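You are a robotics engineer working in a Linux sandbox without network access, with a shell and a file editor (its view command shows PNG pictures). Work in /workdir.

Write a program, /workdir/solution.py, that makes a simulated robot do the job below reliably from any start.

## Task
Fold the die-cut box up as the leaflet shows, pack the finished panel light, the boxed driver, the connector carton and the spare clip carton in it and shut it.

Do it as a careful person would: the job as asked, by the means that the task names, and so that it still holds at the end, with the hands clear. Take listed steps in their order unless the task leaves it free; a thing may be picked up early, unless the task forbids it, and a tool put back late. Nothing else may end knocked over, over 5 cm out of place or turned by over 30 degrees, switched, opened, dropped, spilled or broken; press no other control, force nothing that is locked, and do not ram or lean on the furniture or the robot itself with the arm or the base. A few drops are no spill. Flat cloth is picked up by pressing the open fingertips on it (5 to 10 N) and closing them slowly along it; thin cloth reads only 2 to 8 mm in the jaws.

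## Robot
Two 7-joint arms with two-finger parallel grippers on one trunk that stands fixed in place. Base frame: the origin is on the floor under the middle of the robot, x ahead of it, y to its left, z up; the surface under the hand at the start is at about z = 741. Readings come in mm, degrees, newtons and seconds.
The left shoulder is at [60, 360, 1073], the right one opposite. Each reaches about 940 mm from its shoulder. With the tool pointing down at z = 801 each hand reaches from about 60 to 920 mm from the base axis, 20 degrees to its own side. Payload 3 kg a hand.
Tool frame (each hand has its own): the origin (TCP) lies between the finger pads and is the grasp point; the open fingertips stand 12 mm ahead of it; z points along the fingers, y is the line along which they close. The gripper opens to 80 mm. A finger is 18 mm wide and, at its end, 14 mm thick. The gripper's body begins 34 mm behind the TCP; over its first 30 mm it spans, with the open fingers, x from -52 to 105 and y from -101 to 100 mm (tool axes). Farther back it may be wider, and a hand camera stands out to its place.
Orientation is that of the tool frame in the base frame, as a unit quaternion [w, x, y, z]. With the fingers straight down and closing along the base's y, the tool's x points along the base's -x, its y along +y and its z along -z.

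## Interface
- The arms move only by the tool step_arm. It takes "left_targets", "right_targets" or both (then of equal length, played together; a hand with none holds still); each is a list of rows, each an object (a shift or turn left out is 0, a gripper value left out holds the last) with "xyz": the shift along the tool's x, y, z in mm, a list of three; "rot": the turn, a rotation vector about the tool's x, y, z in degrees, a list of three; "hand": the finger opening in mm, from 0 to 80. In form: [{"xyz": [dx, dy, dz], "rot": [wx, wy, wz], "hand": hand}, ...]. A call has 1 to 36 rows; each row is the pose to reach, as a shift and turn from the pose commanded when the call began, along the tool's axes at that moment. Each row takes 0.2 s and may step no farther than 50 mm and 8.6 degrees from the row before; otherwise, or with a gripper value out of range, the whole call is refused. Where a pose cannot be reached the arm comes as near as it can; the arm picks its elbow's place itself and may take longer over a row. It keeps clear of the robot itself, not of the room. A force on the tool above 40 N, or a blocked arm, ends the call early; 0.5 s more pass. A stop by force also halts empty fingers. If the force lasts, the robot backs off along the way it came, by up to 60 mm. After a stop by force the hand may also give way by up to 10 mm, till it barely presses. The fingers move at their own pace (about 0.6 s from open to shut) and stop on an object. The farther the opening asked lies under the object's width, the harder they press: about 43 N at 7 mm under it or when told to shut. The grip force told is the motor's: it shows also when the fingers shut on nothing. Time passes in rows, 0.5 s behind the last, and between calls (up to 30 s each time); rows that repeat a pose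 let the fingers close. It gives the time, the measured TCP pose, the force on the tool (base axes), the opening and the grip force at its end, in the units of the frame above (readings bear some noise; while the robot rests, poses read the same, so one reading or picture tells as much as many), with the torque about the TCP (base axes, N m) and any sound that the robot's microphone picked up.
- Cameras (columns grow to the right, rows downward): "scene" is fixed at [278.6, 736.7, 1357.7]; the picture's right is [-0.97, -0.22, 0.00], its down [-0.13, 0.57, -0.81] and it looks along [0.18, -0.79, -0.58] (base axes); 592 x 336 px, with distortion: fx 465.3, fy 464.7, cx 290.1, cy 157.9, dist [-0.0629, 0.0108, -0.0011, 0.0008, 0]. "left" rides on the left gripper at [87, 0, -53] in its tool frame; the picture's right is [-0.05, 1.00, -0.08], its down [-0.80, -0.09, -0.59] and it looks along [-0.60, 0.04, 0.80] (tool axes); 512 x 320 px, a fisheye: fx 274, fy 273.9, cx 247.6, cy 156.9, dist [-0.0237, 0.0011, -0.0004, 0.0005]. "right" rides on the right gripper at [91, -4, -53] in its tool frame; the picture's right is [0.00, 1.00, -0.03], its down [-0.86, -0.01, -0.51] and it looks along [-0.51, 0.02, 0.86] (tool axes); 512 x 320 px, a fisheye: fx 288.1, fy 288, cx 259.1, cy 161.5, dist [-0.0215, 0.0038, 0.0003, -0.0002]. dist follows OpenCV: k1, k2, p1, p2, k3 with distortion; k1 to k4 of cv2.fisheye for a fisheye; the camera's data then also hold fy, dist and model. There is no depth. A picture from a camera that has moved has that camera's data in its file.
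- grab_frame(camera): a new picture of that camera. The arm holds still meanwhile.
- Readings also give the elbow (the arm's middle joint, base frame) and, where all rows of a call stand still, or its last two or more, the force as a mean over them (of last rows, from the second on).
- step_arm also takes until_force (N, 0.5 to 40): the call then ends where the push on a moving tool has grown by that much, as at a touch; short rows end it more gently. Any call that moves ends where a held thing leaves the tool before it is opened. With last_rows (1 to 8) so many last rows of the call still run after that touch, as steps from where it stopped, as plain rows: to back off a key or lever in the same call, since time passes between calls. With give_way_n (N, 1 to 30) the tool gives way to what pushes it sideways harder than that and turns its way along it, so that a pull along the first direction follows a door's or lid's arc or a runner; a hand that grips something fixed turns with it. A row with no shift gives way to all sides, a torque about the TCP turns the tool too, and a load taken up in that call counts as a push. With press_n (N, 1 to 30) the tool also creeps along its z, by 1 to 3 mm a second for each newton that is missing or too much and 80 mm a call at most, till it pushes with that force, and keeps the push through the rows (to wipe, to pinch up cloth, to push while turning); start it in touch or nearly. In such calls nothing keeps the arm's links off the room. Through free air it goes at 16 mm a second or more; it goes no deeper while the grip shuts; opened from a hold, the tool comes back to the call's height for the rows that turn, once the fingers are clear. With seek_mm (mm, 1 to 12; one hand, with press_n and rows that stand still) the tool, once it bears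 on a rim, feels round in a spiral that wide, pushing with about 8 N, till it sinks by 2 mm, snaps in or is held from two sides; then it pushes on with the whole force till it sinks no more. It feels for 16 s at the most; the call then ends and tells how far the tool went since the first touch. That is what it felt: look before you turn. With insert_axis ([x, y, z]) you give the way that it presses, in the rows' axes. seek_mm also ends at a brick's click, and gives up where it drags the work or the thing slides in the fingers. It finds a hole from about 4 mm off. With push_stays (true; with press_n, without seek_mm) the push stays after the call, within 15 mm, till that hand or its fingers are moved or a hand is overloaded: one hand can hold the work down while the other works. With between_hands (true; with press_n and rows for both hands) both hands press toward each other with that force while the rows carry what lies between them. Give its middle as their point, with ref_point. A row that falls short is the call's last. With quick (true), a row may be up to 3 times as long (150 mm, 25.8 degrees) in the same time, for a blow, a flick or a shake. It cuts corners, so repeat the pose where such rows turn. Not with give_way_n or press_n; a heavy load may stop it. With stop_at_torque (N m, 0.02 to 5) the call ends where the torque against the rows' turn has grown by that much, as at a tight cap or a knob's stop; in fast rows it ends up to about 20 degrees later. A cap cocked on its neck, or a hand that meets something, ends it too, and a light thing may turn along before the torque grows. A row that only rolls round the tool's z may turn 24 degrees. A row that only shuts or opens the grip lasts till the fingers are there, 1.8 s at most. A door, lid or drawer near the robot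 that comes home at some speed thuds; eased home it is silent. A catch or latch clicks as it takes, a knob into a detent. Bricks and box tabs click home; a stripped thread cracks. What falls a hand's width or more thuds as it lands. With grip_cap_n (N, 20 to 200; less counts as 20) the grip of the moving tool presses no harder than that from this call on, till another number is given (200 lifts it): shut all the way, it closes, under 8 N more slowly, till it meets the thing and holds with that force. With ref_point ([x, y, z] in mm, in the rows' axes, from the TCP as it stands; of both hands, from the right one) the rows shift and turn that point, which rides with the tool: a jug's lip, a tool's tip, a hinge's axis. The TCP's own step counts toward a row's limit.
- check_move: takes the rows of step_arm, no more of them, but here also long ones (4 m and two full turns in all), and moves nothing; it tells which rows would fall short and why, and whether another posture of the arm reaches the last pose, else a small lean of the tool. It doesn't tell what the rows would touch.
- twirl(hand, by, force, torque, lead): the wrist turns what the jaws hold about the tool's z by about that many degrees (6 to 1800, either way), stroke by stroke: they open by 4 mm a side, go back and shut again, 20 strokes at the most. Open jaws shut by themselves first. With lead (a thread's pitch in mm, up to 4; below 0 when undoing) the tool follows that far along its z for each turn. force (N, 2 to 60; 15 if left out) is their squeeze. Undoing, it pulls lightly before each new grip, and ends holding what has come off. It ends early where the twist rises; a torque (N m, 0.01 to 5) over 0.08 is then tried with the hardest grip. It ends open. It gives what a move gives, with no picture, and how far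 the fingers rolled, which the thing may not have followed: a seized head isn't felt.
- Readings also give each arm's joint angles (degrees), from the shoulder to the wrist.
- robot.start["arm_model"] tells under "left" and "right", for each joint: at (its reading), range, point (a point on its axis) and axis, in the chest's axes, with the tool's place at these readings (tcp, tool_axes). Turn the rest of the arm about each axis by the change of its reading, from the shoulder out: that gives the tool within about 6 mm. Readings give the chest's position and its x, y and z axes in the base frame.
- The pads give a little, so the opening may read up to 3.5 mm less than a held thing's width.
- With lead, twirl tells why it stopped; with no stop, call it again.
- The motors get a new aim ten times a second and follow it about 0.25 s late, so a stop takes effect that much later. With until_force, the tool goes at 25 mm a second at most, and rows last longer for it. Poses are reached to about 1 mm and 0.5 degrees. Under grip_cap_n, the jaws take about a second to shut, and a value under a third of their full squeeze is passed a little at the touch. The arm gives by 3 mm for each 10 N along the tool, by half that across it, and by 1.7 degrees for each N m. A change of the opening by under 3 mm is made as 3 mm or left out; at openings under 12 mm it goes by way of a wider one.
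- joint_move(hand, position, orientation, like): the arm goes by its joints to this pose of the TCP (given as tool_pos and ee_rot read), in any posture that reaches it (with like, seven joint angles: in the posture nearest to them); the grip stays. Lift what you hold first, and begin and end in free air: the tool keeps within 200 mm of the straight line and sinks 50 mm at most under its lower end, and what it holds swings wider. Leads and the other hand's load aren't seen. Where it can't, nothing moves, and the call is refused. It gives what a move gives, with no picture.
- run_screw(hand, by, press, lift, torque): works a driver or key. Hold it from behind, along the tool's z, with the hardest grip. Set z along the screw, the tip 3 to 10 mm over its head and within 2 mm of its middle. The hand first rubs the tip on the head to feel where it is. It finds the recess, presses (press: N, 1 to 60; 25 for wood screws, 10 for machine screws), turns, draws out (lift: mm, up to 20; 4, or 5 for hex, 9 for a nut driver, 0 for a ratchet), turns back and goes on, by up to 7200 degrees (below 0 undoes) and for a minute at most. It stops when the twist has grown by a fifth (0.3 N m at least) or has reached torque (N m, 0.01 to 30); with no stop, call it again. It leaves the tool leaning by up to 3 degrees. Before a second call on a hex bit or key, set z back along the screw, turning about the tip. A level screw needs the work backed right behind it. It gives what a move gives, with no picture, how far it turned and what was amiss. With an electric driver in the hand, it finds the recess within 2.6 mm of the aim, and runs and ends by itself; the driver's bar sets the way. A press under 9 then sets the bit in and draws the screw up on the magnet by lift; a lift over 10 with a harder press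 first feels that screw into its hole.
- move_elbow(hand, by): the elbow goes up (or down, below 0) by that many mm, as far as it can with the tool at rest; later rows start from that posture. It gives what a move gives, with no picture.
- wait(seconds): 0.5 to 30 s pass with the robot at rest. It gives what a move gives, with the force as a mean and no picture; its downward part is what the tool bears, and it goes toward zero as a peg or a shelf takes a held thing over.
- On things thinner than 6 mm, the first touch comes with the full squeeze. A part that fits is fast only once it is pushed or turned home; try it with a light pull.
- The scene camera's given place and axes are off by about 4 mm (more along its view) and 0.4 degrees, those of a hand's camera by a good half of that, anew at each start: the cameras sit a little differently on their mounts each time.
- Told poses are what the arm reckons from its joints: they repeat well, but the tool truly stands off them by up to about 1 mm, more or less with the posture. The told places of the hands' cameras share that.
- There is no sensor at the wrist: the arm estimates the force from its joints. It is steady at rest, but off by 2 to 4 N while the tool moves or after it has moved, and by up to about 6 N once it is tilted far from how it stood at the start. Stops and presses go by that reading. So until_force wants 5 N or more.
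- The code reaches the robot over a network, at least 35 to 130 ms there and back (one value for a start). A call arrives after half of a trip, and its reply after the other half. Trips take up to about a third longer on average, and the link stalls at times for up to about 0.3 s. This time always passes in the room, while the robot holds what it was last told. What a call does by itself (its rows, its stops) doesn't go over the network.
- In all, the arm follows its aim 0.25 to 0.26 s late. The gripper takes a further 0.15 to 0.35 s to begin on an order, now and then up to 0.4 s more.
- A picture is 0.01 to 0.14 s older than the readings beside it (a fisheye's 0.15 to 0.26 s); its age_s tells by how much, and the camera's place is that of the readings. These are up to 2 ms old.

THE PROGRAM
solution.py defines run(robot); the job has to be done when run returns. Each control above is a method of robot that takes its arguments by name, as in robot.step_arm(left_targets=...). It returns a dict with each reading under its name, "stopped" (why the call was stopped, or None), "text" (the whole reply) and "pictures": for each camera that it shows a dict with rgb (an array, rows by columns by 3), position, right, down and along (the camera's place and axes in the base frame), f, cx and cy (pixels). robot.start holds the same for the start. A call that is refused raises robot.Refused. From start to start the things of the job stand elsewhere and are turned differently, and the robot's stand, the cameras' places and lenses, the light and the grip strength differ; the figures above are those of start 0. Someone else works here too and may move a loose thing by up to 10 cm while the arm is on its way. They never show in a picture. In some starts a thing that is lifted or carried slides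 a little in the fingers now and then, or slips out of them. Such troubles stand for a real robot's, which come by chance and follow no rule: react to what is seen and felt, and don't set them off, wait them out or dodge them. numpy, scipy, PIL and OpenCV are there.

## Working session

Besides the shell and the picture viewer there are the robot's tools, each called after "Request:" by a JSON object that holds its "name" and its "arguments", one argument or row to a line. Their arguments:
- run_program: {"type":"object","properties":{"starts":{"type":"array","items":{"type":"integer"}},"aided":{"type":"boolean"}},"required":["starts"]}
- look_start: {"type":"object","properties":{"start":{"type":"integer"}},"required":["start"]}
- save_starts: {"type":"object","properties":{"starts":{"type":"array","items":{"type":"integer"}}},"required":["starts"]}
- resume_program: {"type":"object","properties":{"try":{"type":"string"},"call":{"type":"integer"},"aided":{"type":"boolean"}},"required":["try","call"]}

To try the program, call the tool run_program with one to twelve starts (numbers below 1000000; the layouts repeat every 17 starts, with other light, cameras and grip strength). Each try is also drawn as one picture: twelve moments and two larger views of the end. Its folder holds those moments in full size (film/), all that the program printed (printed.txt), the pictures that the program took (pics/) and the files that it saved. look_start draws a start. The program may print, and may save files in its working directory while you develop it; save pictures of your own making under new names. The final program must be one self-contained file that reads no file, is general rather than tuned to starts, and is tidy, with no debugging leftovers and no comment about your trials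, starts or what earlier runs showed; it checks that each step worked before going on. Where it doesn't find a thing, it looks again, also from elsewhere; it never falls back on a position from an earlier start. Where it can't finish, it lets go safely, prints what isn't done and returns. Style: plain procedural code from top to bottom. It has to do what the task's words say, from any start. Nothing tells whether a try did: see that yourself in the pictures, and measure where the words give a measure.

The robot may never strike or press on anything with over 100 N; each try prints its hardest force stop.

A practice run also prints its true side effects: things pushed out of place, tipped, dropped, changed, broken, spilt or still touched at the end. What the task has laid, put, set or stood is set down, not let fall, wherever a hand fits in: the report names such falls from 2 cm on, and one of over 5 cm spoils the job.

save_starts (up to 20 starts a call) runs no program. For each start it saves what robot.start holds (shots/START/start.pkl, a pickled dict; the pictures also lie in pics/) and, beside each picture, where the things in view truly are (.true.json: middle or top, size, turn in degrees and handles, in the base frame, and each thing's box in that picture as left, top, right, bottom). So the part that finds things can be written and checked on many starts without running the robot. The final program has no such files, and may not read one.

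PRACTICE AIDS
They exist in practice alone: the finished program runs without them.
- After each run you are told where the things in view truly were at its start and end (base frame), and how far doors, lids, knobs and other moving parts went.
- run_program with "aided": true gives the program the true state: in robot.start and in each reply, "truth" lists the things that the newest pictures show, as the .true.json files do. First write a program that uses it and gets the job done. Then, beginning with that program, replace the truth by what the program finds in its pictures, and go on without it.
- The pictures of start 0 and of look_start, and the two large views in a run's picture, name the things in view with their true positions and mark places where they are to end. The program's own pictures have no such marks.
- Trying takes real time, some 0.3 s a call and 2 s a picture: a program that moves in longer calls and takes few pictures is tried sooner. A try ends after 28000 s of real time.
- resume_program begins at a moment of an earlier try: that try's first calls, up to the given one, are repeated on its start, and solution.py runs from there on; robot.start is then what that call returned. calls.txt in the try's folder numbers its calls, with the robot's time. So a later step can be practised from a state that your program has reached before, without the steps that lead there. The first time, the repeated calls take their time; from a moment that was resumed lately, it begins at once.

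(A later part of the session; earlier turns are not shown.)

```bash
cd /workdir; cat > lib0.py <<'E'
import numpy as np, cv2, pickle
from scipy.spatial.transform import Rotation as Rot

S = {}
def quat_R(q):
    return Rot.from_quat([q[1], q[2], q[3], q[0]]).as_matrix()
def R_quat(R):
    q = Rot.from_matrix(R).as_quat()
    return [float(q[3]), float(q[0]), float(q[1]), float(q[2])]
def unit(v):
    v = np.asarray(v, float); return v / np.linalg.norm(v)
def frame(z, x):
    z = unit(z); x = np.asarray(x, float); x = unit(x - z * (x @ z))
    return np.column_stack([x, np.cross(z, x), z])
def pose(h):
    r = S['r']; return np.array(r[h + '_tool_pos'], float), quat_R(r[h + '_ee_rot'])
def goto(robot, h, p, R, hand=None, step=40, turn=8, **kw):
    while True:
        p0, R0 = pose(h)
        d = R0.T @ (np.asarray(p, float) - p0); w = Rot.from_matrix(R0.T @ R).as_rotvec(degrees=True)
        n = int(max(1, np.ceil(np.linalg.norm(d) / step), np.ceil(np.linalg.norm(w) / turn)))
        rows = []
        for i in range(1, min(n, 36) + 1):
            row = {'xyz': (d * i / n).tolist(), 'rot': (w * i / n).tolist()}
            if hand is not None: row['hand'] = hand
            rows.append(row)
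        S['r'] = r = robot.step_arm(**{h + '_targets': rows}, **kw)
        if n <= 36 or r['stopped']: break
    p1, R1 = pose(h)
    print(h, 'goto', np.round(p), 'err', np.round(p1 - p, 1), round(np.degrees(Rot.from_matrix(R1.T @ R).magnitude()), 1), r['stopped'], r[h + '_ft_force'], r[h + '_joint angles'])
    return r
def cam_mount(h, r):
    p, R = np.array(r[h + '_tool_pos']), quat_R(r[h + '_ee_rot']); c = r['pictures'][h]
    return R.T @ (c['position'] - p), R.T @ np.column_stack([c['right'], c['down'], c['along']])
def look(robot, h, eye, at, down):
    cp, cR = cam_mount(h, robot.start) if h in robot.start['pictures'] else cam_mount(h, robot.grab_frame(camera=h))
    z = unit(np.array(at, float) - eye); y = np.array(down, float); y = unit(y - z * (y @ z))
    C = np.column_stack([np.cross(y, z), y, z])
    u, _, vt = np.linalg.svd(cR); R = C @ (u @ vt).T
    goto(robot, h, np.array(eye) - R @ cp, R)
    return robot.grab_frame(camera=h)
E
cat > m.py <<'E'

def run(robot):
    S['r'] = robot.start
    pics=[]
    r=look(robot,'left',[640,20,1010],[810,-60,860],[0.6,0,0.8]); print(r['text']); print(r.keys()); print(S['r']['text']); print(S['r']['pictures'].keys())
    pics.append(r['pictures'])
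    for y in (20,-70,-160):
      for z,x in ((1030,750),(930,690)):
        r=look(robot,'left',[x,y,z],[x+100,y,z-60],[0.6,0,0.8]); pics.append(r['pictures'])
    for y in (200,50,-100):
        r=look(robot,'left',[540,y,1040],[540,y,740],[1,0,0]); pics.append(r['pictures'])
    r=look(robot,'left',[520,200,1000],[520,340,830],[0,1,1]); pics.append(r['pictures'])
    r=look(robot,'left',[520,340,1100],[520,340,830],[0,1,0]); pics.append(r['pictures'])
    r=look(robot,'right',[490,-220,1000],[490,-220,740],[1,0,0]); pics.append(r['pictures'])
    pickle.dump(pics,open('pics.pkl','wb'))
E
cat lib0.py m.py > solution.py
```

```text
(no output)
```

Request:
{"name": "run_program", "arguments": {
  "starts": [0],
  "aided": true
}}

```text
start 0: the program ran to its end; ended at 24 s after 26 calls; force stops 0; side effects: none; picture: runs/002_start0/film.png
truly, at the start (base frame, mm): die-cut box middle [552.0, 45.0, 743.0], turned 166.0 degrees; finished panel light middle [522.0, 340.0, 830.0], turned -4.0 degrees; die-cut box inside top [551.0, 43.0, 744.0], turned 166.0 degrees; boxed driver middle [542.0, -375.0, 752.0], turned 158.0 degrees; connector carton middle [326.0, -329.0, 751.0], turned 51.0 degrees; spare clip carton middle [408.0, -363.0, 751.0], turned -94.0 degrees; spring clip middle [594.0, 330.0, 829.0], turned to -0.0 degrees (shut 0.0, open 140.0); die-cut box front wall middle [581.0, 166.0, 743.0], turned to -0.0 degrees (shut 90.0, open 0.0); die-cut box wall top middle [588.0, 195.0, 743.0], turned to -0.0 degrees (shut 90.0, open 0.0); die-cut box lid flap middle [468.0, -303.0, 743.0], turned to 0.0 degrees (shut 90.0, open 0.0); die-cut box left front ear middle [723.0, 131.0, 743.0], turned to 0.0 degrees (shut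 90.0, open 0.0); die-cut box inner wall middle [595.0, 223.0, 743.0], turned to -0.0 degrees (shut 90.0, open 0.0); die-cut box lid middle [495.0, -192.0, 743.0], turned to 0.0 degrees (shut 90.0, open 0.0); die-cut box left side middle [694.0, 11.0, 743.0], turned to 0.0 degrees (shut 90.0, open 0.0); die-cut box right lid wing middle [362.0, -163.0, 743.0], turned to 0.0 degrees (shut 90.0, open 0.0); spring clip middle [449.0, 339.0, 829.0], turned to -0.0 degrees (shut 0.0, open 140.0)
truly, at the end (base frame, mm): die-cut box middle [552.0, 45.0, 743.0], turned 166.0 degrees; finished panel light middle [522.0, 340.0, 830.0], turned -4.0 degrees; die-cut box inside top [551.0, 43.0, 744.0], turned 166.0 degrees; boxed driver middle [542.0, -375.0, 752.0], turned 158.0 degrees; connector carton middle [326.0, -329.0, 751.0], turned 51.0 degrees; spare clip carton middle [408.0, -363.0, 751.0], turned -94.0 degrees; die-cut box lid middle [495.0, -192.0, 743.0], turned to 0.0 degrees (shut 90.0, open 0.0); die-cut box left lid wing middle [626.0, -227.0, 743.0], turned to 0.0 degrees (shut 90.0, open 0.0); spring clip middle [449.0, 339.0, 829.0], turned to -0.0 degrees (shut 0.0, open 140.0); spring clip middle [594.0, 330.0, 829.0], turned to -0.0 degrees (shut 0.0, open 140.0); die-cut box lid flap middle [468.0, -303.0, 743.0], turned to 0.0 degrees (shut 90.0, open 0.0); die-cut box back wall middle [523.0, -76.0, 743.0], turned to -0.0 degrees (shut 90.0, open 0.0); die-cut box left back ear middle [665.0, -109.0, 743.0], turned to 0.0 degrees (shut 90.0, open 0.0); die-cut box right lid wing middle [362.0, -163.0, 743.0], turned to 0.0 degrees (shut 90.0, open 0.0); die-cut box right back ear middle [381.0, -41.0, 743.0], turned to 0.0 degrees (shut 90.0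, open 0.0); box leaflet middle [813.0, -107.0, 874.0], turned -98.0 degrees
truly, parts that move: spring clip turns from 0 (shut) to 140 (open) degrees: -0 at the start, -0 to -0 on the way, -0 at the end; die-cut box front wall turns from 90 (shut) to 0 (open) degrees: -0 at the start, -0 to -0 on the way, -0 at the end; die-cut box wall top turns from 90 (shut) to 0 (open) degrees: -0 at the start, -0 to -0 on the way, -0 at the end; die-cut box lid flap turns from 90 (shut) to 0 (open) degrees: 0 at the start, 0 to 0 on the way, 0 at the end; die-cut box left front ear turns from 90 (shut) to 0 (open) degrees: 0 at the start, 0 to 0 on the way, 0 at the end; die-cut box inner wall turns from 90 (shut) to 0 (open) degrees: -0 at the start, -0 to -0 on the way, -0 at the end; die-cut box lid turns from 90 (shut) to 0 (open) degrees: 0 at the start, 0 to 0 on the way, 0 at the end; die-cut box left side turns from 90 (shut) to 0 (open) degrees: 0 at the start, 0 to 0 on the way, 0 at the end
left goto [731. -12. 980.] err [-0.2 -0.4  0. ] 0.3 None [1.1, 1.9, 0.5] [16.3, 36.8, 13.7, 85.4, 7.4, 42.1, 8.8]
taken
dict_keys(['stopped', 'text', 'taken', 'truth', 'pictures'])
time_s: 1.7
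left_tool_pos: [731.2, -11.9, 979.6]
left_ee_rot: [0.096, 0.107, 0.977, -0.157]
left_ft_force: [1.1, 1.9, 0.5]
left_torque: [-0.27, 0.04, 0.14]
left_grip_width: 80.1
left_grasp_force: 0.2
left_joint angles: [16.3, 36.8, 13.7, 85.4, 7.4, 42.1, 8.8]
left_elbow: [298.0, 269.9, 1278.2]
right_tool_pos: [416.6, -307.0, 1024.9]
right_ee_rot: [-0.001, 0.001, 1.0, 0.0]
right_ft_force: [0.2, -0.9, -1.1]
right_torque: [-0.02, -0.11, 0.41]
right_grip_width: 80.1
right_grasp_force: 0.1
right_joint angles: [4.2, -30.3, 4.3, 155.7, 2.7, 54.7, 6.5]
right_elbow: [-28.9, -360.0, 1386.9]
left joints allow a turn about the tool's z of: [240.0, -120.0]
chest position: [0.0, -0.2, 1073.0]
chest axes: [[1.0, -0.0001, -0.0001], [0.0001, 1.0, 0.0001], [0.0001, -0.0001, 1.0]]
dict_keys([])
left goto [ 850.   21. 1014.] err [-0.   1.  -0.3] 0.5 None [0.0, 0.8, 0.3] [24.4, 55.4, -1.0, 48.7, -4.6, 53.6, 28.2]
left goto [790.  21. 914.] err [0.1 0.3 0.9] 0.3 None [-0.2, -0.5, 0.8] [27.4, 46.4, -2.6, 79.6, -7.0, 31.7, 32.9]
left goto [ 850.  -69. 1014.] err [-16.2  22.9 -26.8] 0.3 None [-0.3, 0.3, 0.0] [29.5, 67.9, -2.0, 29.9, -5.6, 60.5, 32.6]
left goto [790. -69. 914.] err [ 0.1 -0.2  1.8] 0.5 None [-0.1, 1.6, 0.4] [33.3, 56.7, -3.1, 60.8, -7.6, 40.7, 38.8]
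left goto [ 850. -159. 1014.] err [-41.9  62.2 -68.5] 0.3 None [0.7, 0.9, 0.9] [33.6, 73.8, -2.9, 25.1, -5.9, 59.7, 37.1]
left goto [ 790. -159.  914.] err [16.  58.4 30.1] 0.3 None [0.4, 1.1, 0.5] [33.9, 73.4, -3.0, 26.1, -6.0, 59.1, 37.5]
left goto [578. 201. 946.] err [0.7 1.3 1.1] 0.3 None [1.1, -0.1, 0.4] [14.7, 28.0, -2.6, 96.6, 12.9, 90.5, 12.2]
left goto [578.  51. 946.] err [-0.1 -0.1 -1.3] 0.5 None [-0.9, -0.1, 0.7] [22.1, 37.2, 3.0, 82.6, 17.3, 92.6, 25.0]
left goto [578. -99. 946.] err [0.1 0.  0.3] 0.2 None [-0.4, 2.5, -0.6] [30.5, 56.1, 7.3, 50.8, 18.7, 100.5, 39.1]
left goto [519. 289. 951.] err [-1.   1.2  0.7] 0.2 None [-0.1, -0.2, 0.5] [22.6, -5.4, -13.4, 145.5, -8.3, 36.0, 108.4]
left goto [ 519.  378. 1006.] err [ 0.6 -1.6  0.6] 0.1 None [1.9, 0.2, -1.2] [25.2, -8.9, -38.1, 139.5, 38.0, 57.1, 58.1]
right goto [ 542. -217.  909.] err [0.7 0.3 0.4] 0.2 None [-1.9, 1.1, -3.6] [6.9, 22.2, 8.0, 111.3, 3.2, 76.8, 13.2]
```

```bash
cd /workdir; ls runs/002_start0 runs/002_start0/*/; head -20 runs/002_start0/calls.txt; cat > tile.py <<'E'
import sys,numpy as np,cv2
from PIL import Image
def tile(ims,out,cols=2,sc=1.0):
    ims=[cv2.resize(i,None,fx=sc,fy=sc,interpolation=cv2.INTER_CUBIC if sc>1 else cv2.INTER_AREA) if sc!=1 else i for i in ims]
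    h=max(i.shape[0] for i in ims);w=max(i.shape[1] for i in ims)
    rows=(len(ims)+cols-1)//cols
    M=np.zeros((rows*h,cols*w,3),np.uint8)
    for k,i in enumerate(ims): M[k//cols*h:k//cols*h+i.shape[0],k%cols*w:k%cols*w+i.shape[1]]=i
    Image.fromarray(M).save(out)
if __name__=='__main__':
    out,cols,sc=sys.argv[1],int(sys.argv[2]),float(sys.argv[3])
    ims=[]
    for f in sys.argv[4:]:
        i=np.array(Image.open(f).convert('RGB')); cv2.putText(i,f.split('/')[-1][:-4],(3,12),0,0.4,(255,255,0),1); ims.append(i)
    tile(ims,out,cols,sc)
E
python3 - <<'E'
import pickle,numpy as np
from tile import tile
P=pickle.load(open('runs/002_start0/pics.pkl','rb'))
ims=[list(p.values())[0]['rgb'][::-1,::-1].copy() for p in P]
tile(ims[:6],'v/a.png',2,1.8)
tile(ims[7:],'v/b.png',2,1.8)
E
```

```text
runs/002_start0:
calls.txt
film
film.png
pics
pics.pkl
printed.txt
solution.py

runs/002_start0/film/:
00_0s.png
01_0s.png
02_6s.png
03_6s.png
04_6s.png
05_13s.png
06_13s.png
07_20s.png
08_20s.png
09_20s.png
10_24s.png
11_24s.png

runs/002_start0/pics/:
000_left.json
000_left.png
000_right.json
000_right.png
000_scene.json
000_scene.png
002_left.json
002_left.png
004_left.json
004_left.png
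006_left.json
006_left.png
009_left.json
009_left.png
011_left.json
011_left.png
013_left.json
013_left.png
015_left.json
015_left.png
018_left.json
018_left.png
020_left.json
020_left.png
022_left.json
022_left.png
025_left.json
025_left.png
027_left.json
027_left.png
029_right.json
029_right.png
1 1.7 s step_arm
2 1.8 s grab_frame
3 3.1 s step_arm
4 3.2 s grab_frame
5 4.3 s step_arm
6 4.4 s grab_frame
7 5.9 s step_arm
8 6.0 s grab_frame
9 7.2 s step_arm
10 7.3 s grab_frame
11 8.6 s step_arm
12 8.7 s grab_frame
13 9.4 s step_arm
14 9.5 s grab_frame
15 12.5 s step_arm
16 12.6 s grab_frame
17 14.7 s step_arm
18 14.7 s grab_frame
19 16.2 s step_arm
20 16.3 s grab_frame
```

View /workdir/v/a.png

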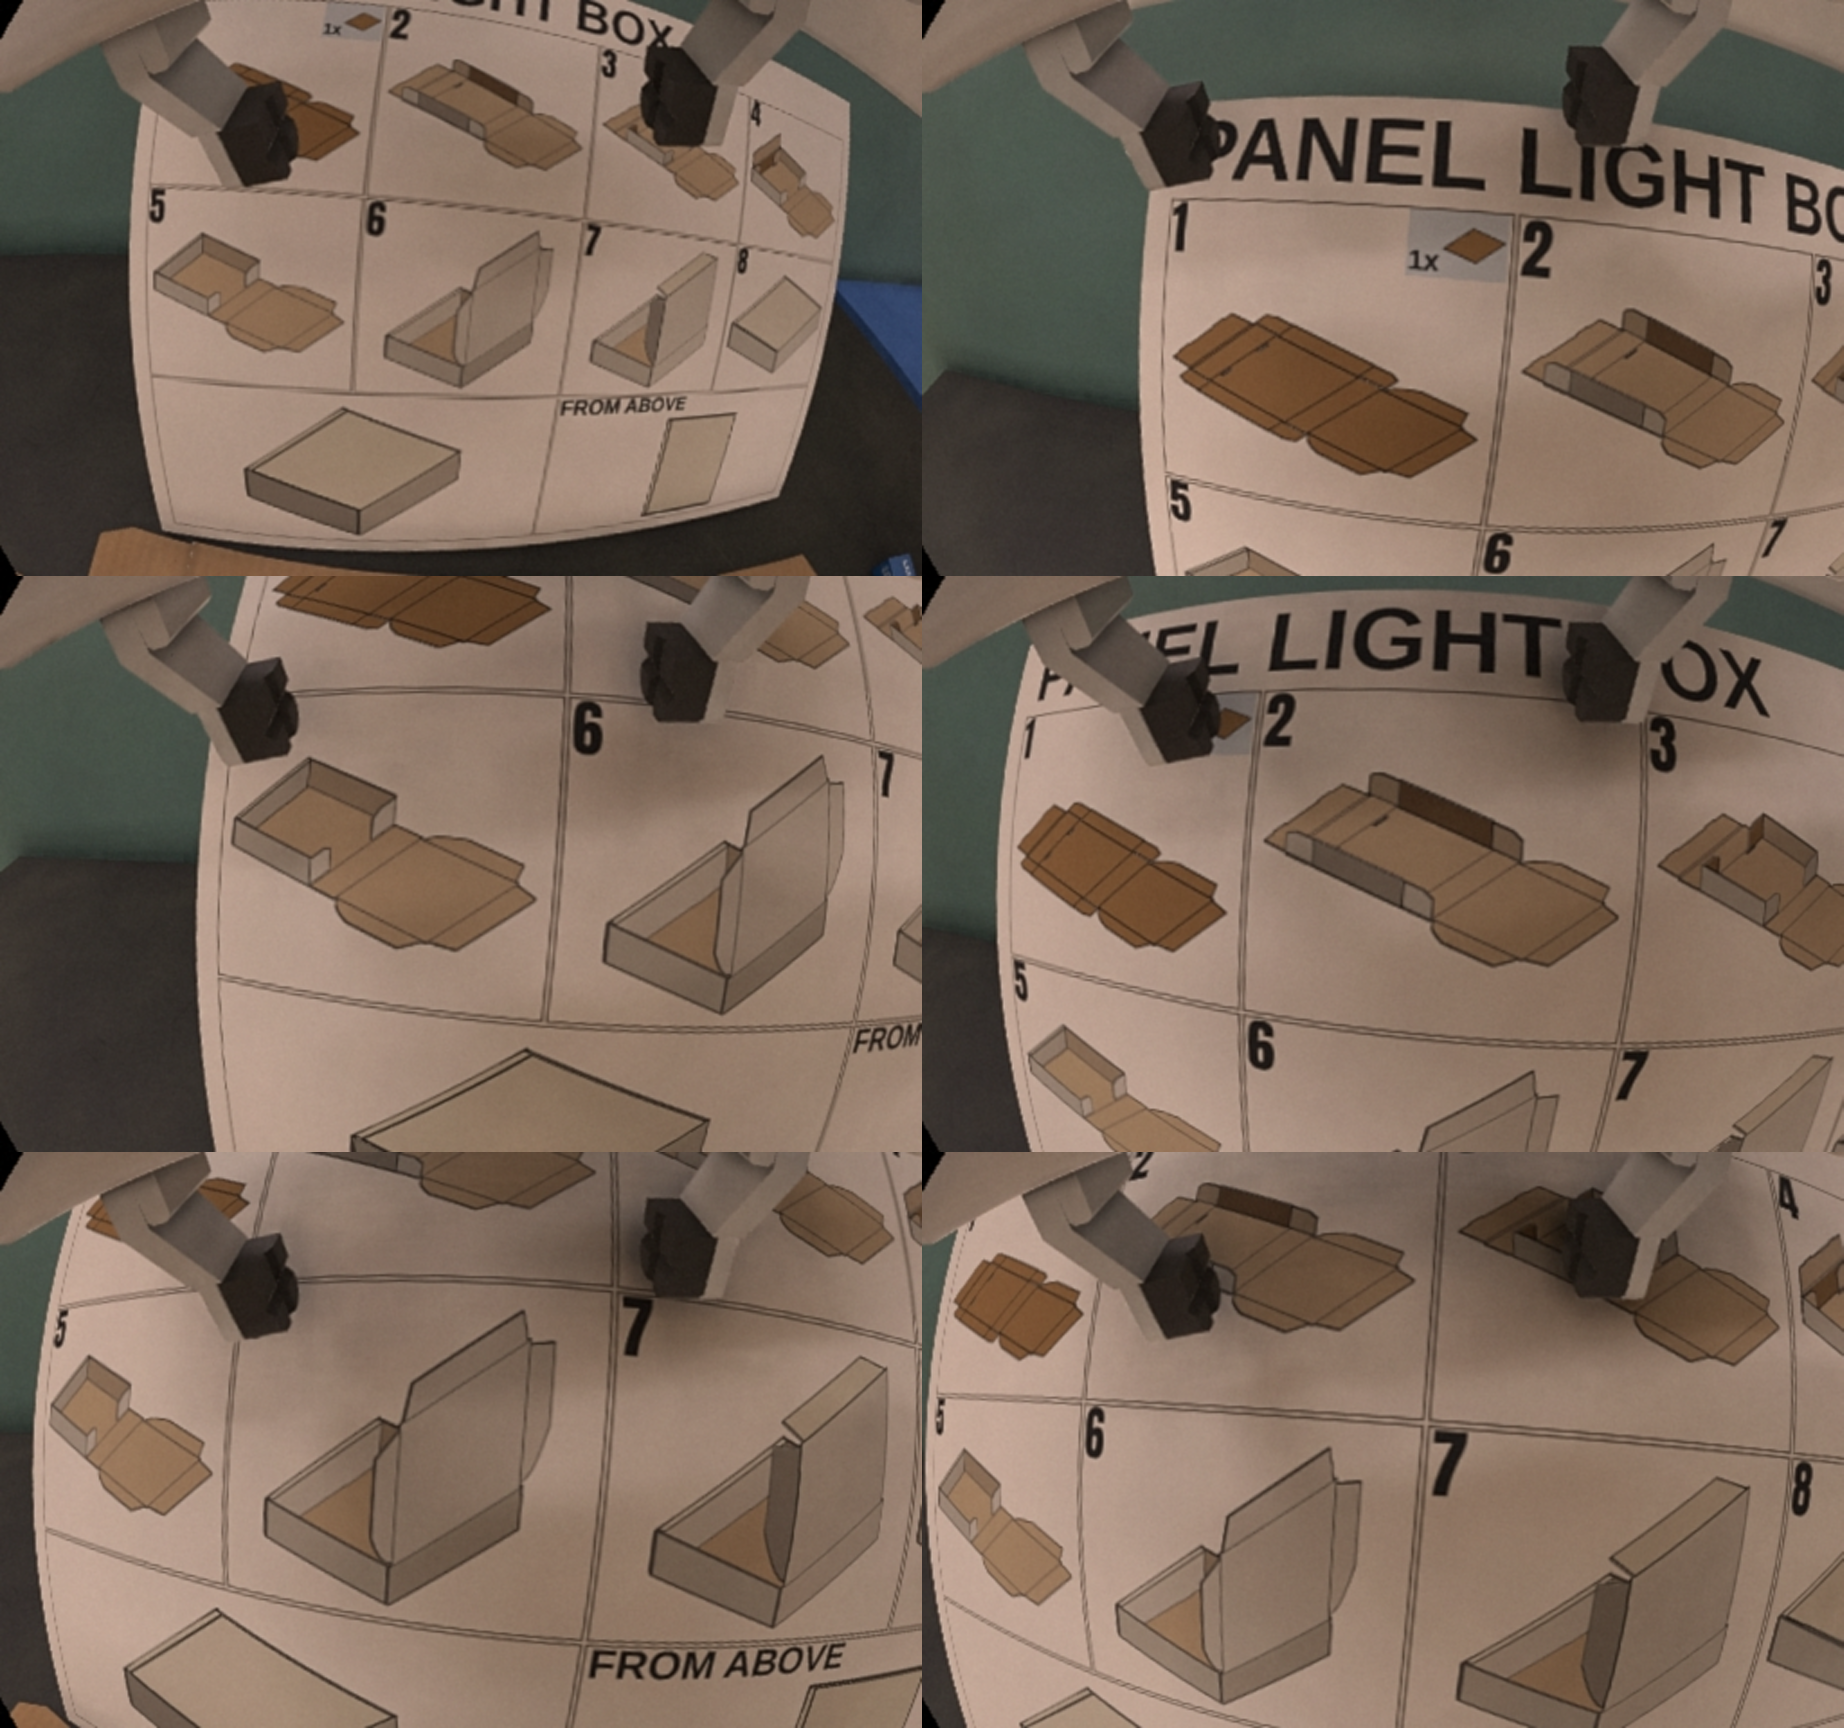

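View /workdir/v/b.png

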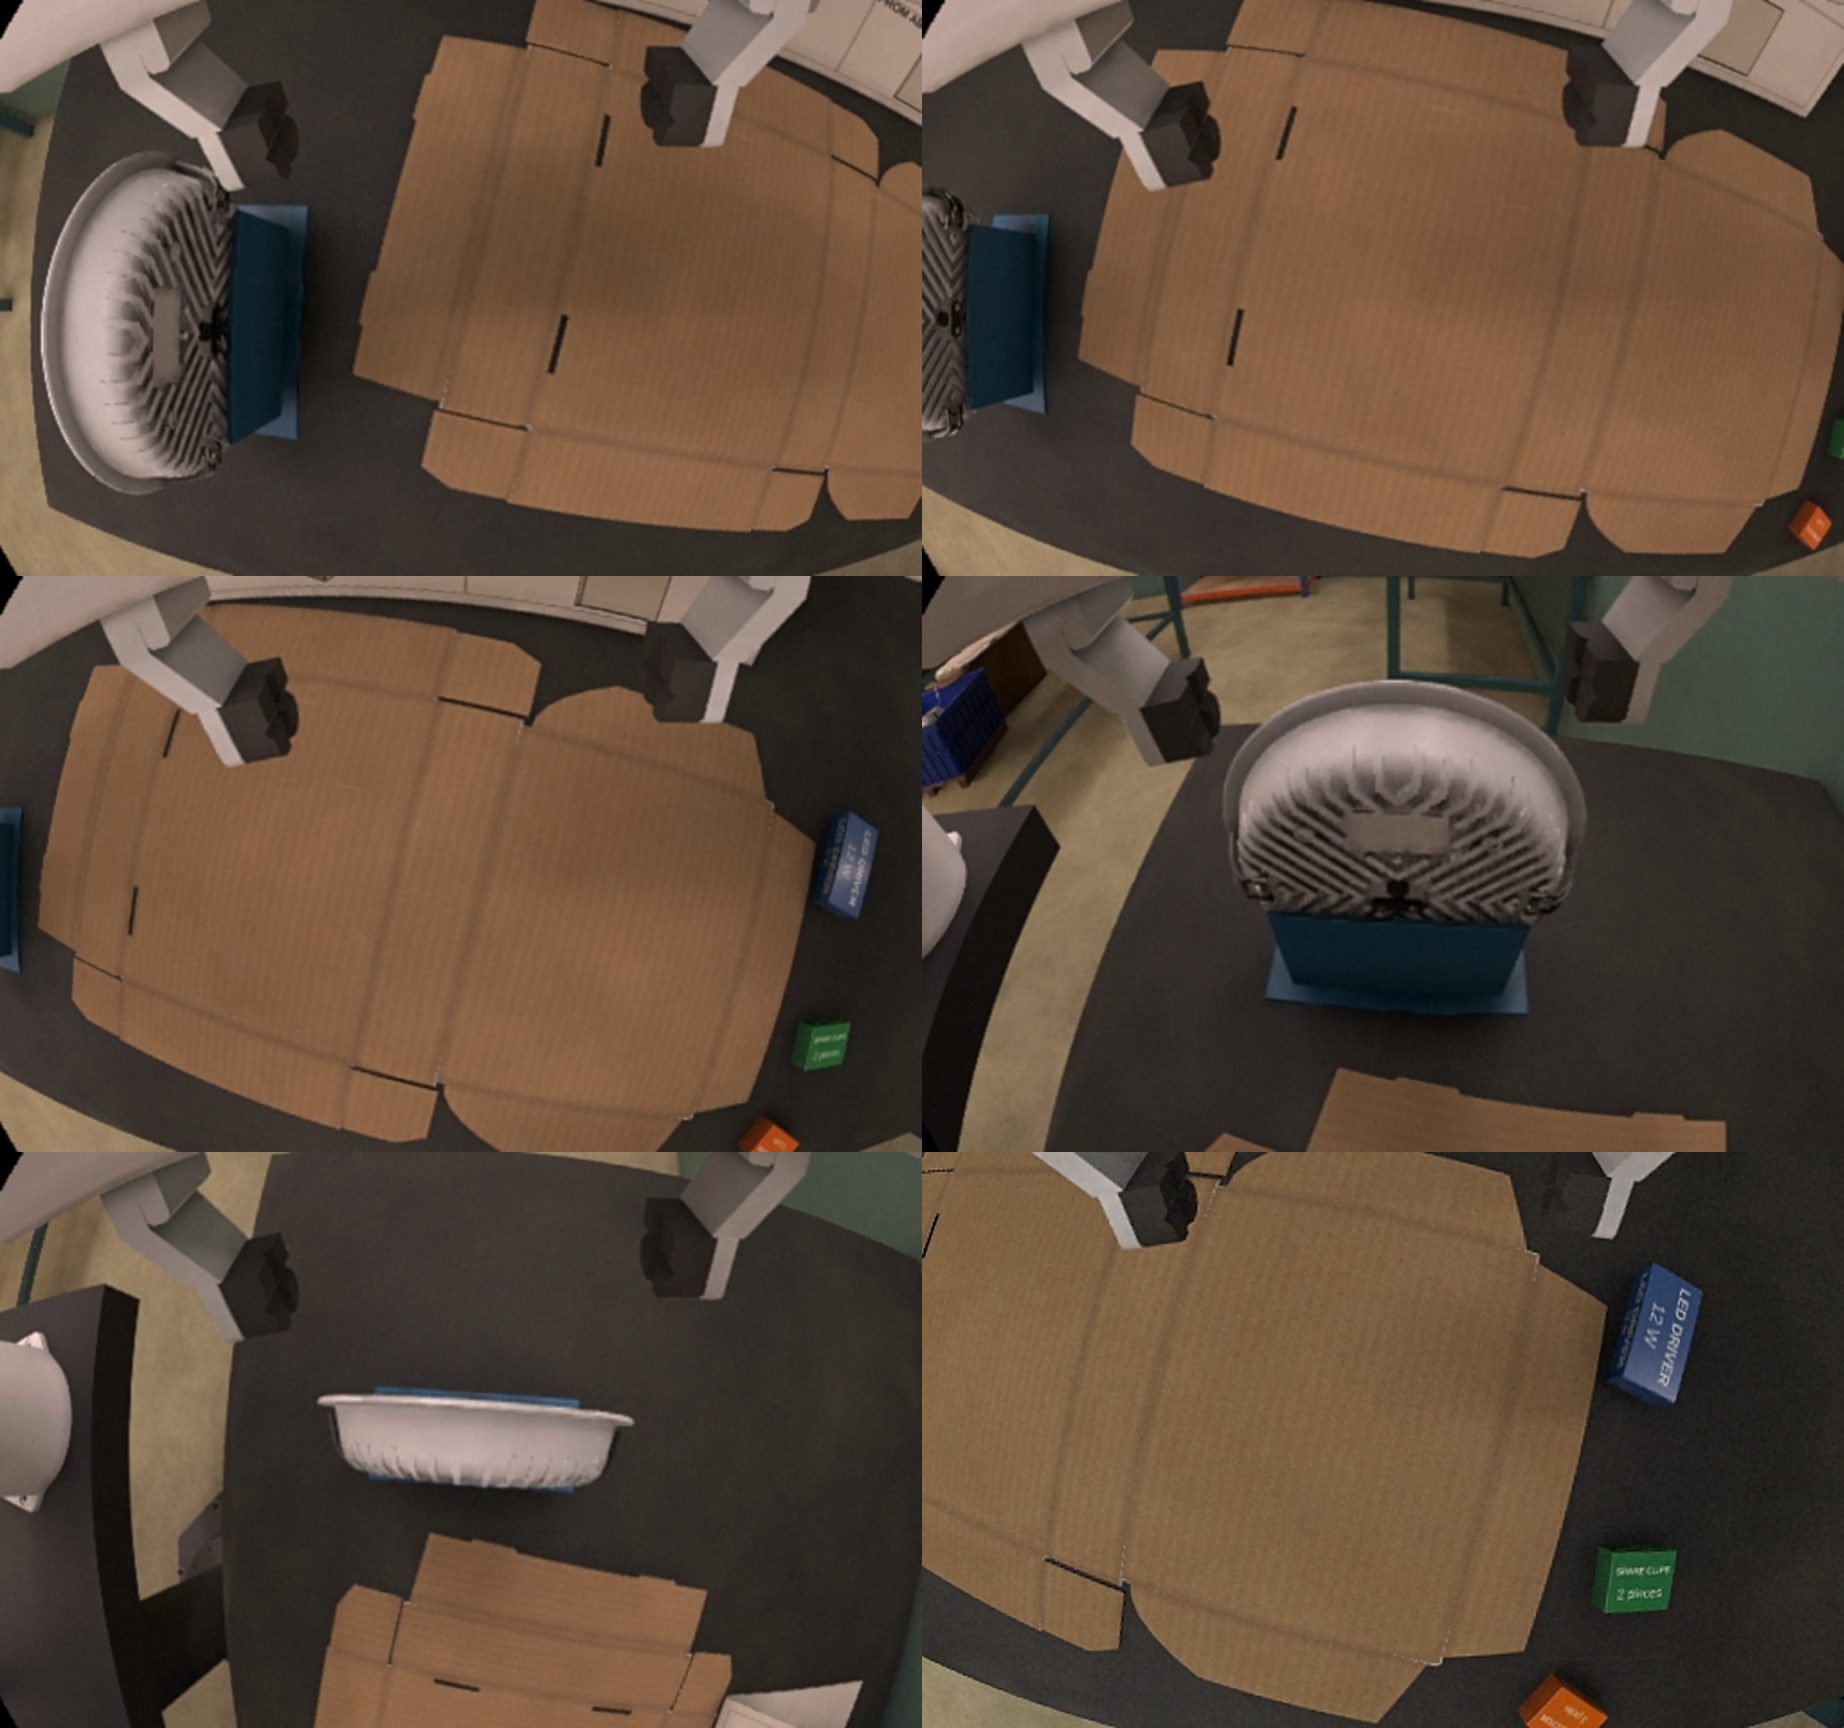

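```bash
cd /workdir; cat > cam.py <<'E'
import numpy as np, cv2
def project(c, P):
    d = np.asarray(P, float) - c['position']
    x, y, z = d @ c['right'], d @ c['down'], d @ c['along']
    k = c['dist']
    if c['model'] == 'fisheye':
        r = np.hypot(x, y) + 1e-9; t = np.arctan2(r, z); t2 = t * t
        s = t * (1 + t2 * (k[0] + t2 * (k[1] + t2 * (k[2] + t2 * k[3])))) / r
        a, b = x * s, y * s
    else:
        x, y = x / z, y / z; r2 = x * x + y * y
        s = 1 + r2 * (k[0] + r2 * (k[1] + r2 * k[4]))
        a = x * s + 2 * k[2] * x * y + k[3] * (r2 + 2 * x * x); b = y * s + k[2] * (r2 + 2 * y * y) + 2 * k[3] * x * y
    return np.stack([c['cx'] + c['f'] * a, c['cy'] + c['fy'] * b], -1)
E
python3 - <<'E'
import pickle,numpy as np,cv2
from cam import *
from PIL import Image
P=[list(p.values())[0] for p in pickle.load(open('runs/002_start0/pics.pkl','rb'))]
a=np.arctan2(45+303,552-468)-np.pi/2
print(np.degrees(a))
sc=3
V,U=np.meshgrid(np.arange(-400,230,1/sc),np.arange(-190,190,1/sc))
W=np.stack([552+U*np.cos(a)-V*np.sin(a),45+U*np.sin(a)+V*np.cos(a),U*0+744],-1)
outs=[]
for i in (7,8,12):
    px=project(P[i],W).astype(np.float32)
    outs.append(cv2.remap(P[i]['rgb'],px[...,0],px[...,1],cv2.INTER_CUBIC))
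o=np.where((V>130)[...,None],outs[0],np.where((V>-190)[...,None],outs[1],outs[2]))
o=np.clip(o*1.5,0,255).astype(np.uint8)
for v in range(-400,230,50):
    o[::6,(v+400)*sc]=(0,255,255); cv2.putText(o,str(v),((v+400)*sc,12),0,0.5,(255,255,0))
for u in range(-150,190,50):
    o[(u+190)*sc,::6]=(0,255,255); cv2.putText(o,str(u),(0,(u+190)*sc),0,0.5,(255,255,0))
Image.fromarray(o).save('v/a.png')
E
```

```text
-13.570434385161477
```

View /workdir/v/a.png

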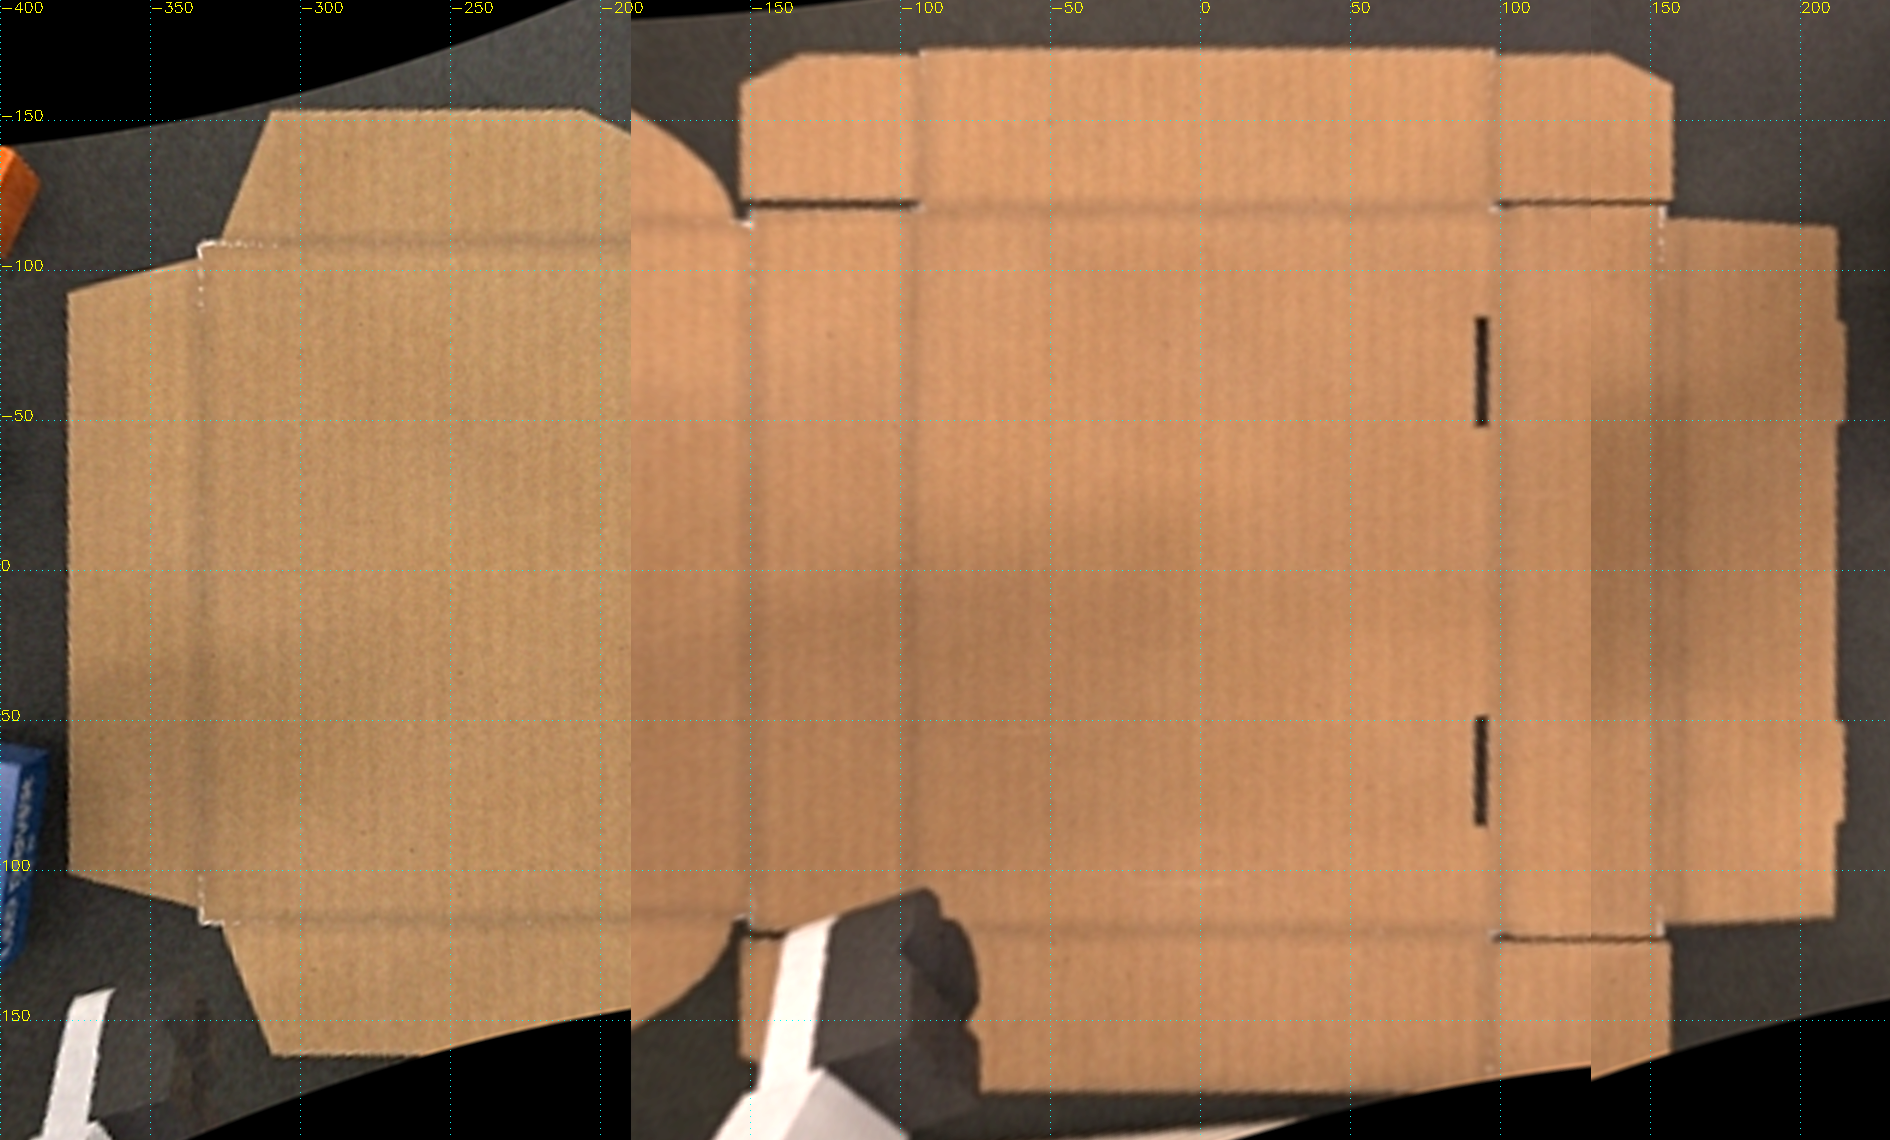

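```bash
cd /workdir
cat > lib1.py <<'E'
import numpy as np, cv2, pickle
from scipy.spatial.transform import Rotation as Rot

S = {'cmd': {}}
HANDS = ('left', 'right')
Z = np.array([0, 0, 1.0])
def quat_R(q):
    return Rot.from_quat([q[1], q[2], q[3], q[0]]).as_matrix()
def R_quat(R):
    q = Rot.from_matrix(R).as_quat()
    return [float(q[3]), float(q[0]), float(q[1]), float(q[2])]
def unit(v):
    v = np.asarray(v, float); return v / np.linalg.norm(v)
def rot(axis, deg):
    return Rot.from_rotvec(unit(axis) * np.radians(deg)).as_matrix()
def frame(z, x):
    z = unit(z); x = np.asarray(x, float); x = unit(x - z * (x @ z))
    return np.column_stack([x, np.cross(z, x), z])
def pose(h):
    r = S['r']; return np.array(r[h + '_tool_pos'], float), quat_R(r[h + '_ee_rot'])
def force(h):
    return np.array(S['r'][h + '_ft_force'], float)
def init(robot):
    S['robot'] = robot
    S['r'] = robot.start if 'left_tool_pos' in robot.start else robot.wait(seconds=0.5)
    for h in HANDS: S['cmd'][h] = pose(h)
def move(left=None, right=None, step=40, turn=8, quiet=False, **kw):
    """ways: lists of (p, R[, hand]) of equal length"""
    ways = {h: w for h, w in (('left', left), ('right', right)) if w}
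    cur = {h: S['cmd'][h] for h in ways}
    dense = {h: [] for h in ways}
    for i in range(len(next(iter(ways.values())))):
        n = 1
        for h, w in ways.items():
            n = max(n, np.linalg.norm(w[i][0] - cur[h][0]) / step, np.degrees(Rot.from_matrix(cur[h][1].T @ w[i][1]).magnitude()) / turn)
        n = int(np.ceil(n - 1e-6))
        for h, w in ways.items():
            p0, R0 = cur[h]; rv = Rot.from_matrix(R0.T @ w[i][1]).as_rotvec()
            for k in range(1, n + 1):
                dense[h].append((p0 + (w[i][0] - p0) * k / n, R0 @ Rot.from_rotvec(rv * k / n).as_matrix(), w[i][2] if len(w[i]) > 2 else None))
            cur[h] = (np.asarray(w[i][0], float), w[i][1])
    N = len(next(iter(dense.values())))
    for a in range(0, N, 36):
        args = {}
        for h in ways:
            p0, R0 = S['cmd'][h]; rows = []
            for p, R, g in dense[h][a:a + 36]:
                row = {'xyz': (R0.T @ (p - p0)).tolist(), 'rot': Rot.from_matrix(R0.T @ R).as_rotvec(degrees=True).tolist()}
                if g is not None: row['hand'] = float(g)
                rows.append(row)
            args[h + '_targets'] = rows
            S['cmd'][h] = (p, R)
        S['r'] = r = S['robot'].step_arm(**args, **kw)
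        for h in ways:
            p1, R1 = pose(h); p, R = S['cmd'][h]
            if not quiet: print(f"{r['time_s']:.1f}", h, 'at', np.round(tobox(p1), 1), 'err', np.round(S['B'][1].T @ (p1 - p), 1), round(np.degrees(Rot.from_matrix(R1.T @ R).magnitude()), 1), 'F', np.round(S['B'][1].T @ force(h), 1), 'w', r[h + '_grip_width'], 'q', np.round(r[h + '_joint angles']).astype(int).tolist(), r['stopped'] or '')
            if r['stopped'] or 'press_n' in kw or 'give_way_n' in kw or np.linalg.norm(p1 - p) > 12: S['cmd'][h] = pose(h)
        extra = [l for l in r['text'].split('\n') if not l.startswith(('left_', 'right_', 'time_s', 'chest', 'left joints allow', 'right joints allow'))]
        if extra: print('   TEXT', extra)
        if r['stopped']: break
    return r
def tobox(p):
    return S['B'][1].T @ (p - S['B'][0])
def P(u, v, z):
    return S['B'][0] + S['B'][1] @ np.array([u, v, z], float)
def D(u, v, z):
    return S['B'][1] @ np.array([u, v, z], float)
def truth(cams=('scene',), setbox=False, tag=''):
    T = {}
    for c in cams:
        for t in S['robot'].grab_frame(camera=c).get('truth', []): T[t['name']] = t
    print('TRUTH', tag, {n[12:]: t['now'] for n, t in T.items() if 'now' in t and n.startswith('die')}, [(n[:8], t['centre'], t['yaw'], t['tilt']) for n, t in T.items() if n == 'die-cut box'])
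    if setbox: setB(T)
    return T
def setB(T):
    b = T['die-cut box']; c = np.array(b['centre']); c[2] = b['foot_top_z'][0]
    S['B'] = (c, rot(Z, b['yaw'] - 180))
E
cat > m.py <<'E'

def run(robot):
    init(robot)
    setB({t['name']: t for t in robot.start['truth']})
    S['B'] = (S['B'][0], rot(Z, -13.57))
    RL = frame(-Z, D(0, 1, 0))
    RR = rot(D(0, 1, 0), -3.5) @ frame(-Z, D(0, -1, 0))
    print(RR[:, 1], RR[:, 2], D(1,0,0))
    def tip(p, R):   # leading bottom edge of the outer finger at p
        s = np.sign(R[:, 1] @ D(1, 0, 0))
        return p + R[:, 1] * s * 40 - R[:, 2] * 12
    move(left=[(P(20, 80, 100), RL, 0)], right=[(tip(P(-182, -60, 100), RR), RR, 80)])
    move(left=[(P(20, 80, 25), RL, 0)], right=[(tip(P(-182, -60, 10), RR), RR, 80)])
    move(left=[(P(20, 80, 5), RL, 0)], until_force=6)
    p, R = S['cmd']['left']
    move(left=[(p, R)] * 3)
    move(left=[(p - 3 * Z, R)] * 3)
    move(right=[(tip(P(-182, -60, -8), RR), RR, 80)], until_force=5)
    p, R = S['cmd']['right']
    move(right=[(p, R)] * 3)
    for dz in (0.5, 1, 1.5, 2):
        move(right=[(p + dz * Z, R)] * 3)
    truth(('scene', 'right'))
    move(right=[(p + 2 * Z + D(20, 0, 0), R)], until_force=5)
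    p, R = S['cmd']['right']
    move(right=[(p, R)] * 3)
    truth(('scene', 'right'))
    for a0, a1 in ((0, 20), (20, 45), (45, 70)):
        move(right=[(p + D(53 * (1 - np.cos(np.radians(a))), 0, 53 * np.sin(np.radians(a))), R) for a in np.linspace(a0, a1, 6)[1:]])
        truth(('scene', 'right'))
    p, R = S['cmd']['right']
    move(right=[(p + D(-10, 0, 40), R)])
    truth(('scene', 'right'))
    S['r'] = robot.wait(seconds=10)
    truth(('scene', 'right'))
E
cat lib1.py m.py > solution.py
```

```text
(no output)
```

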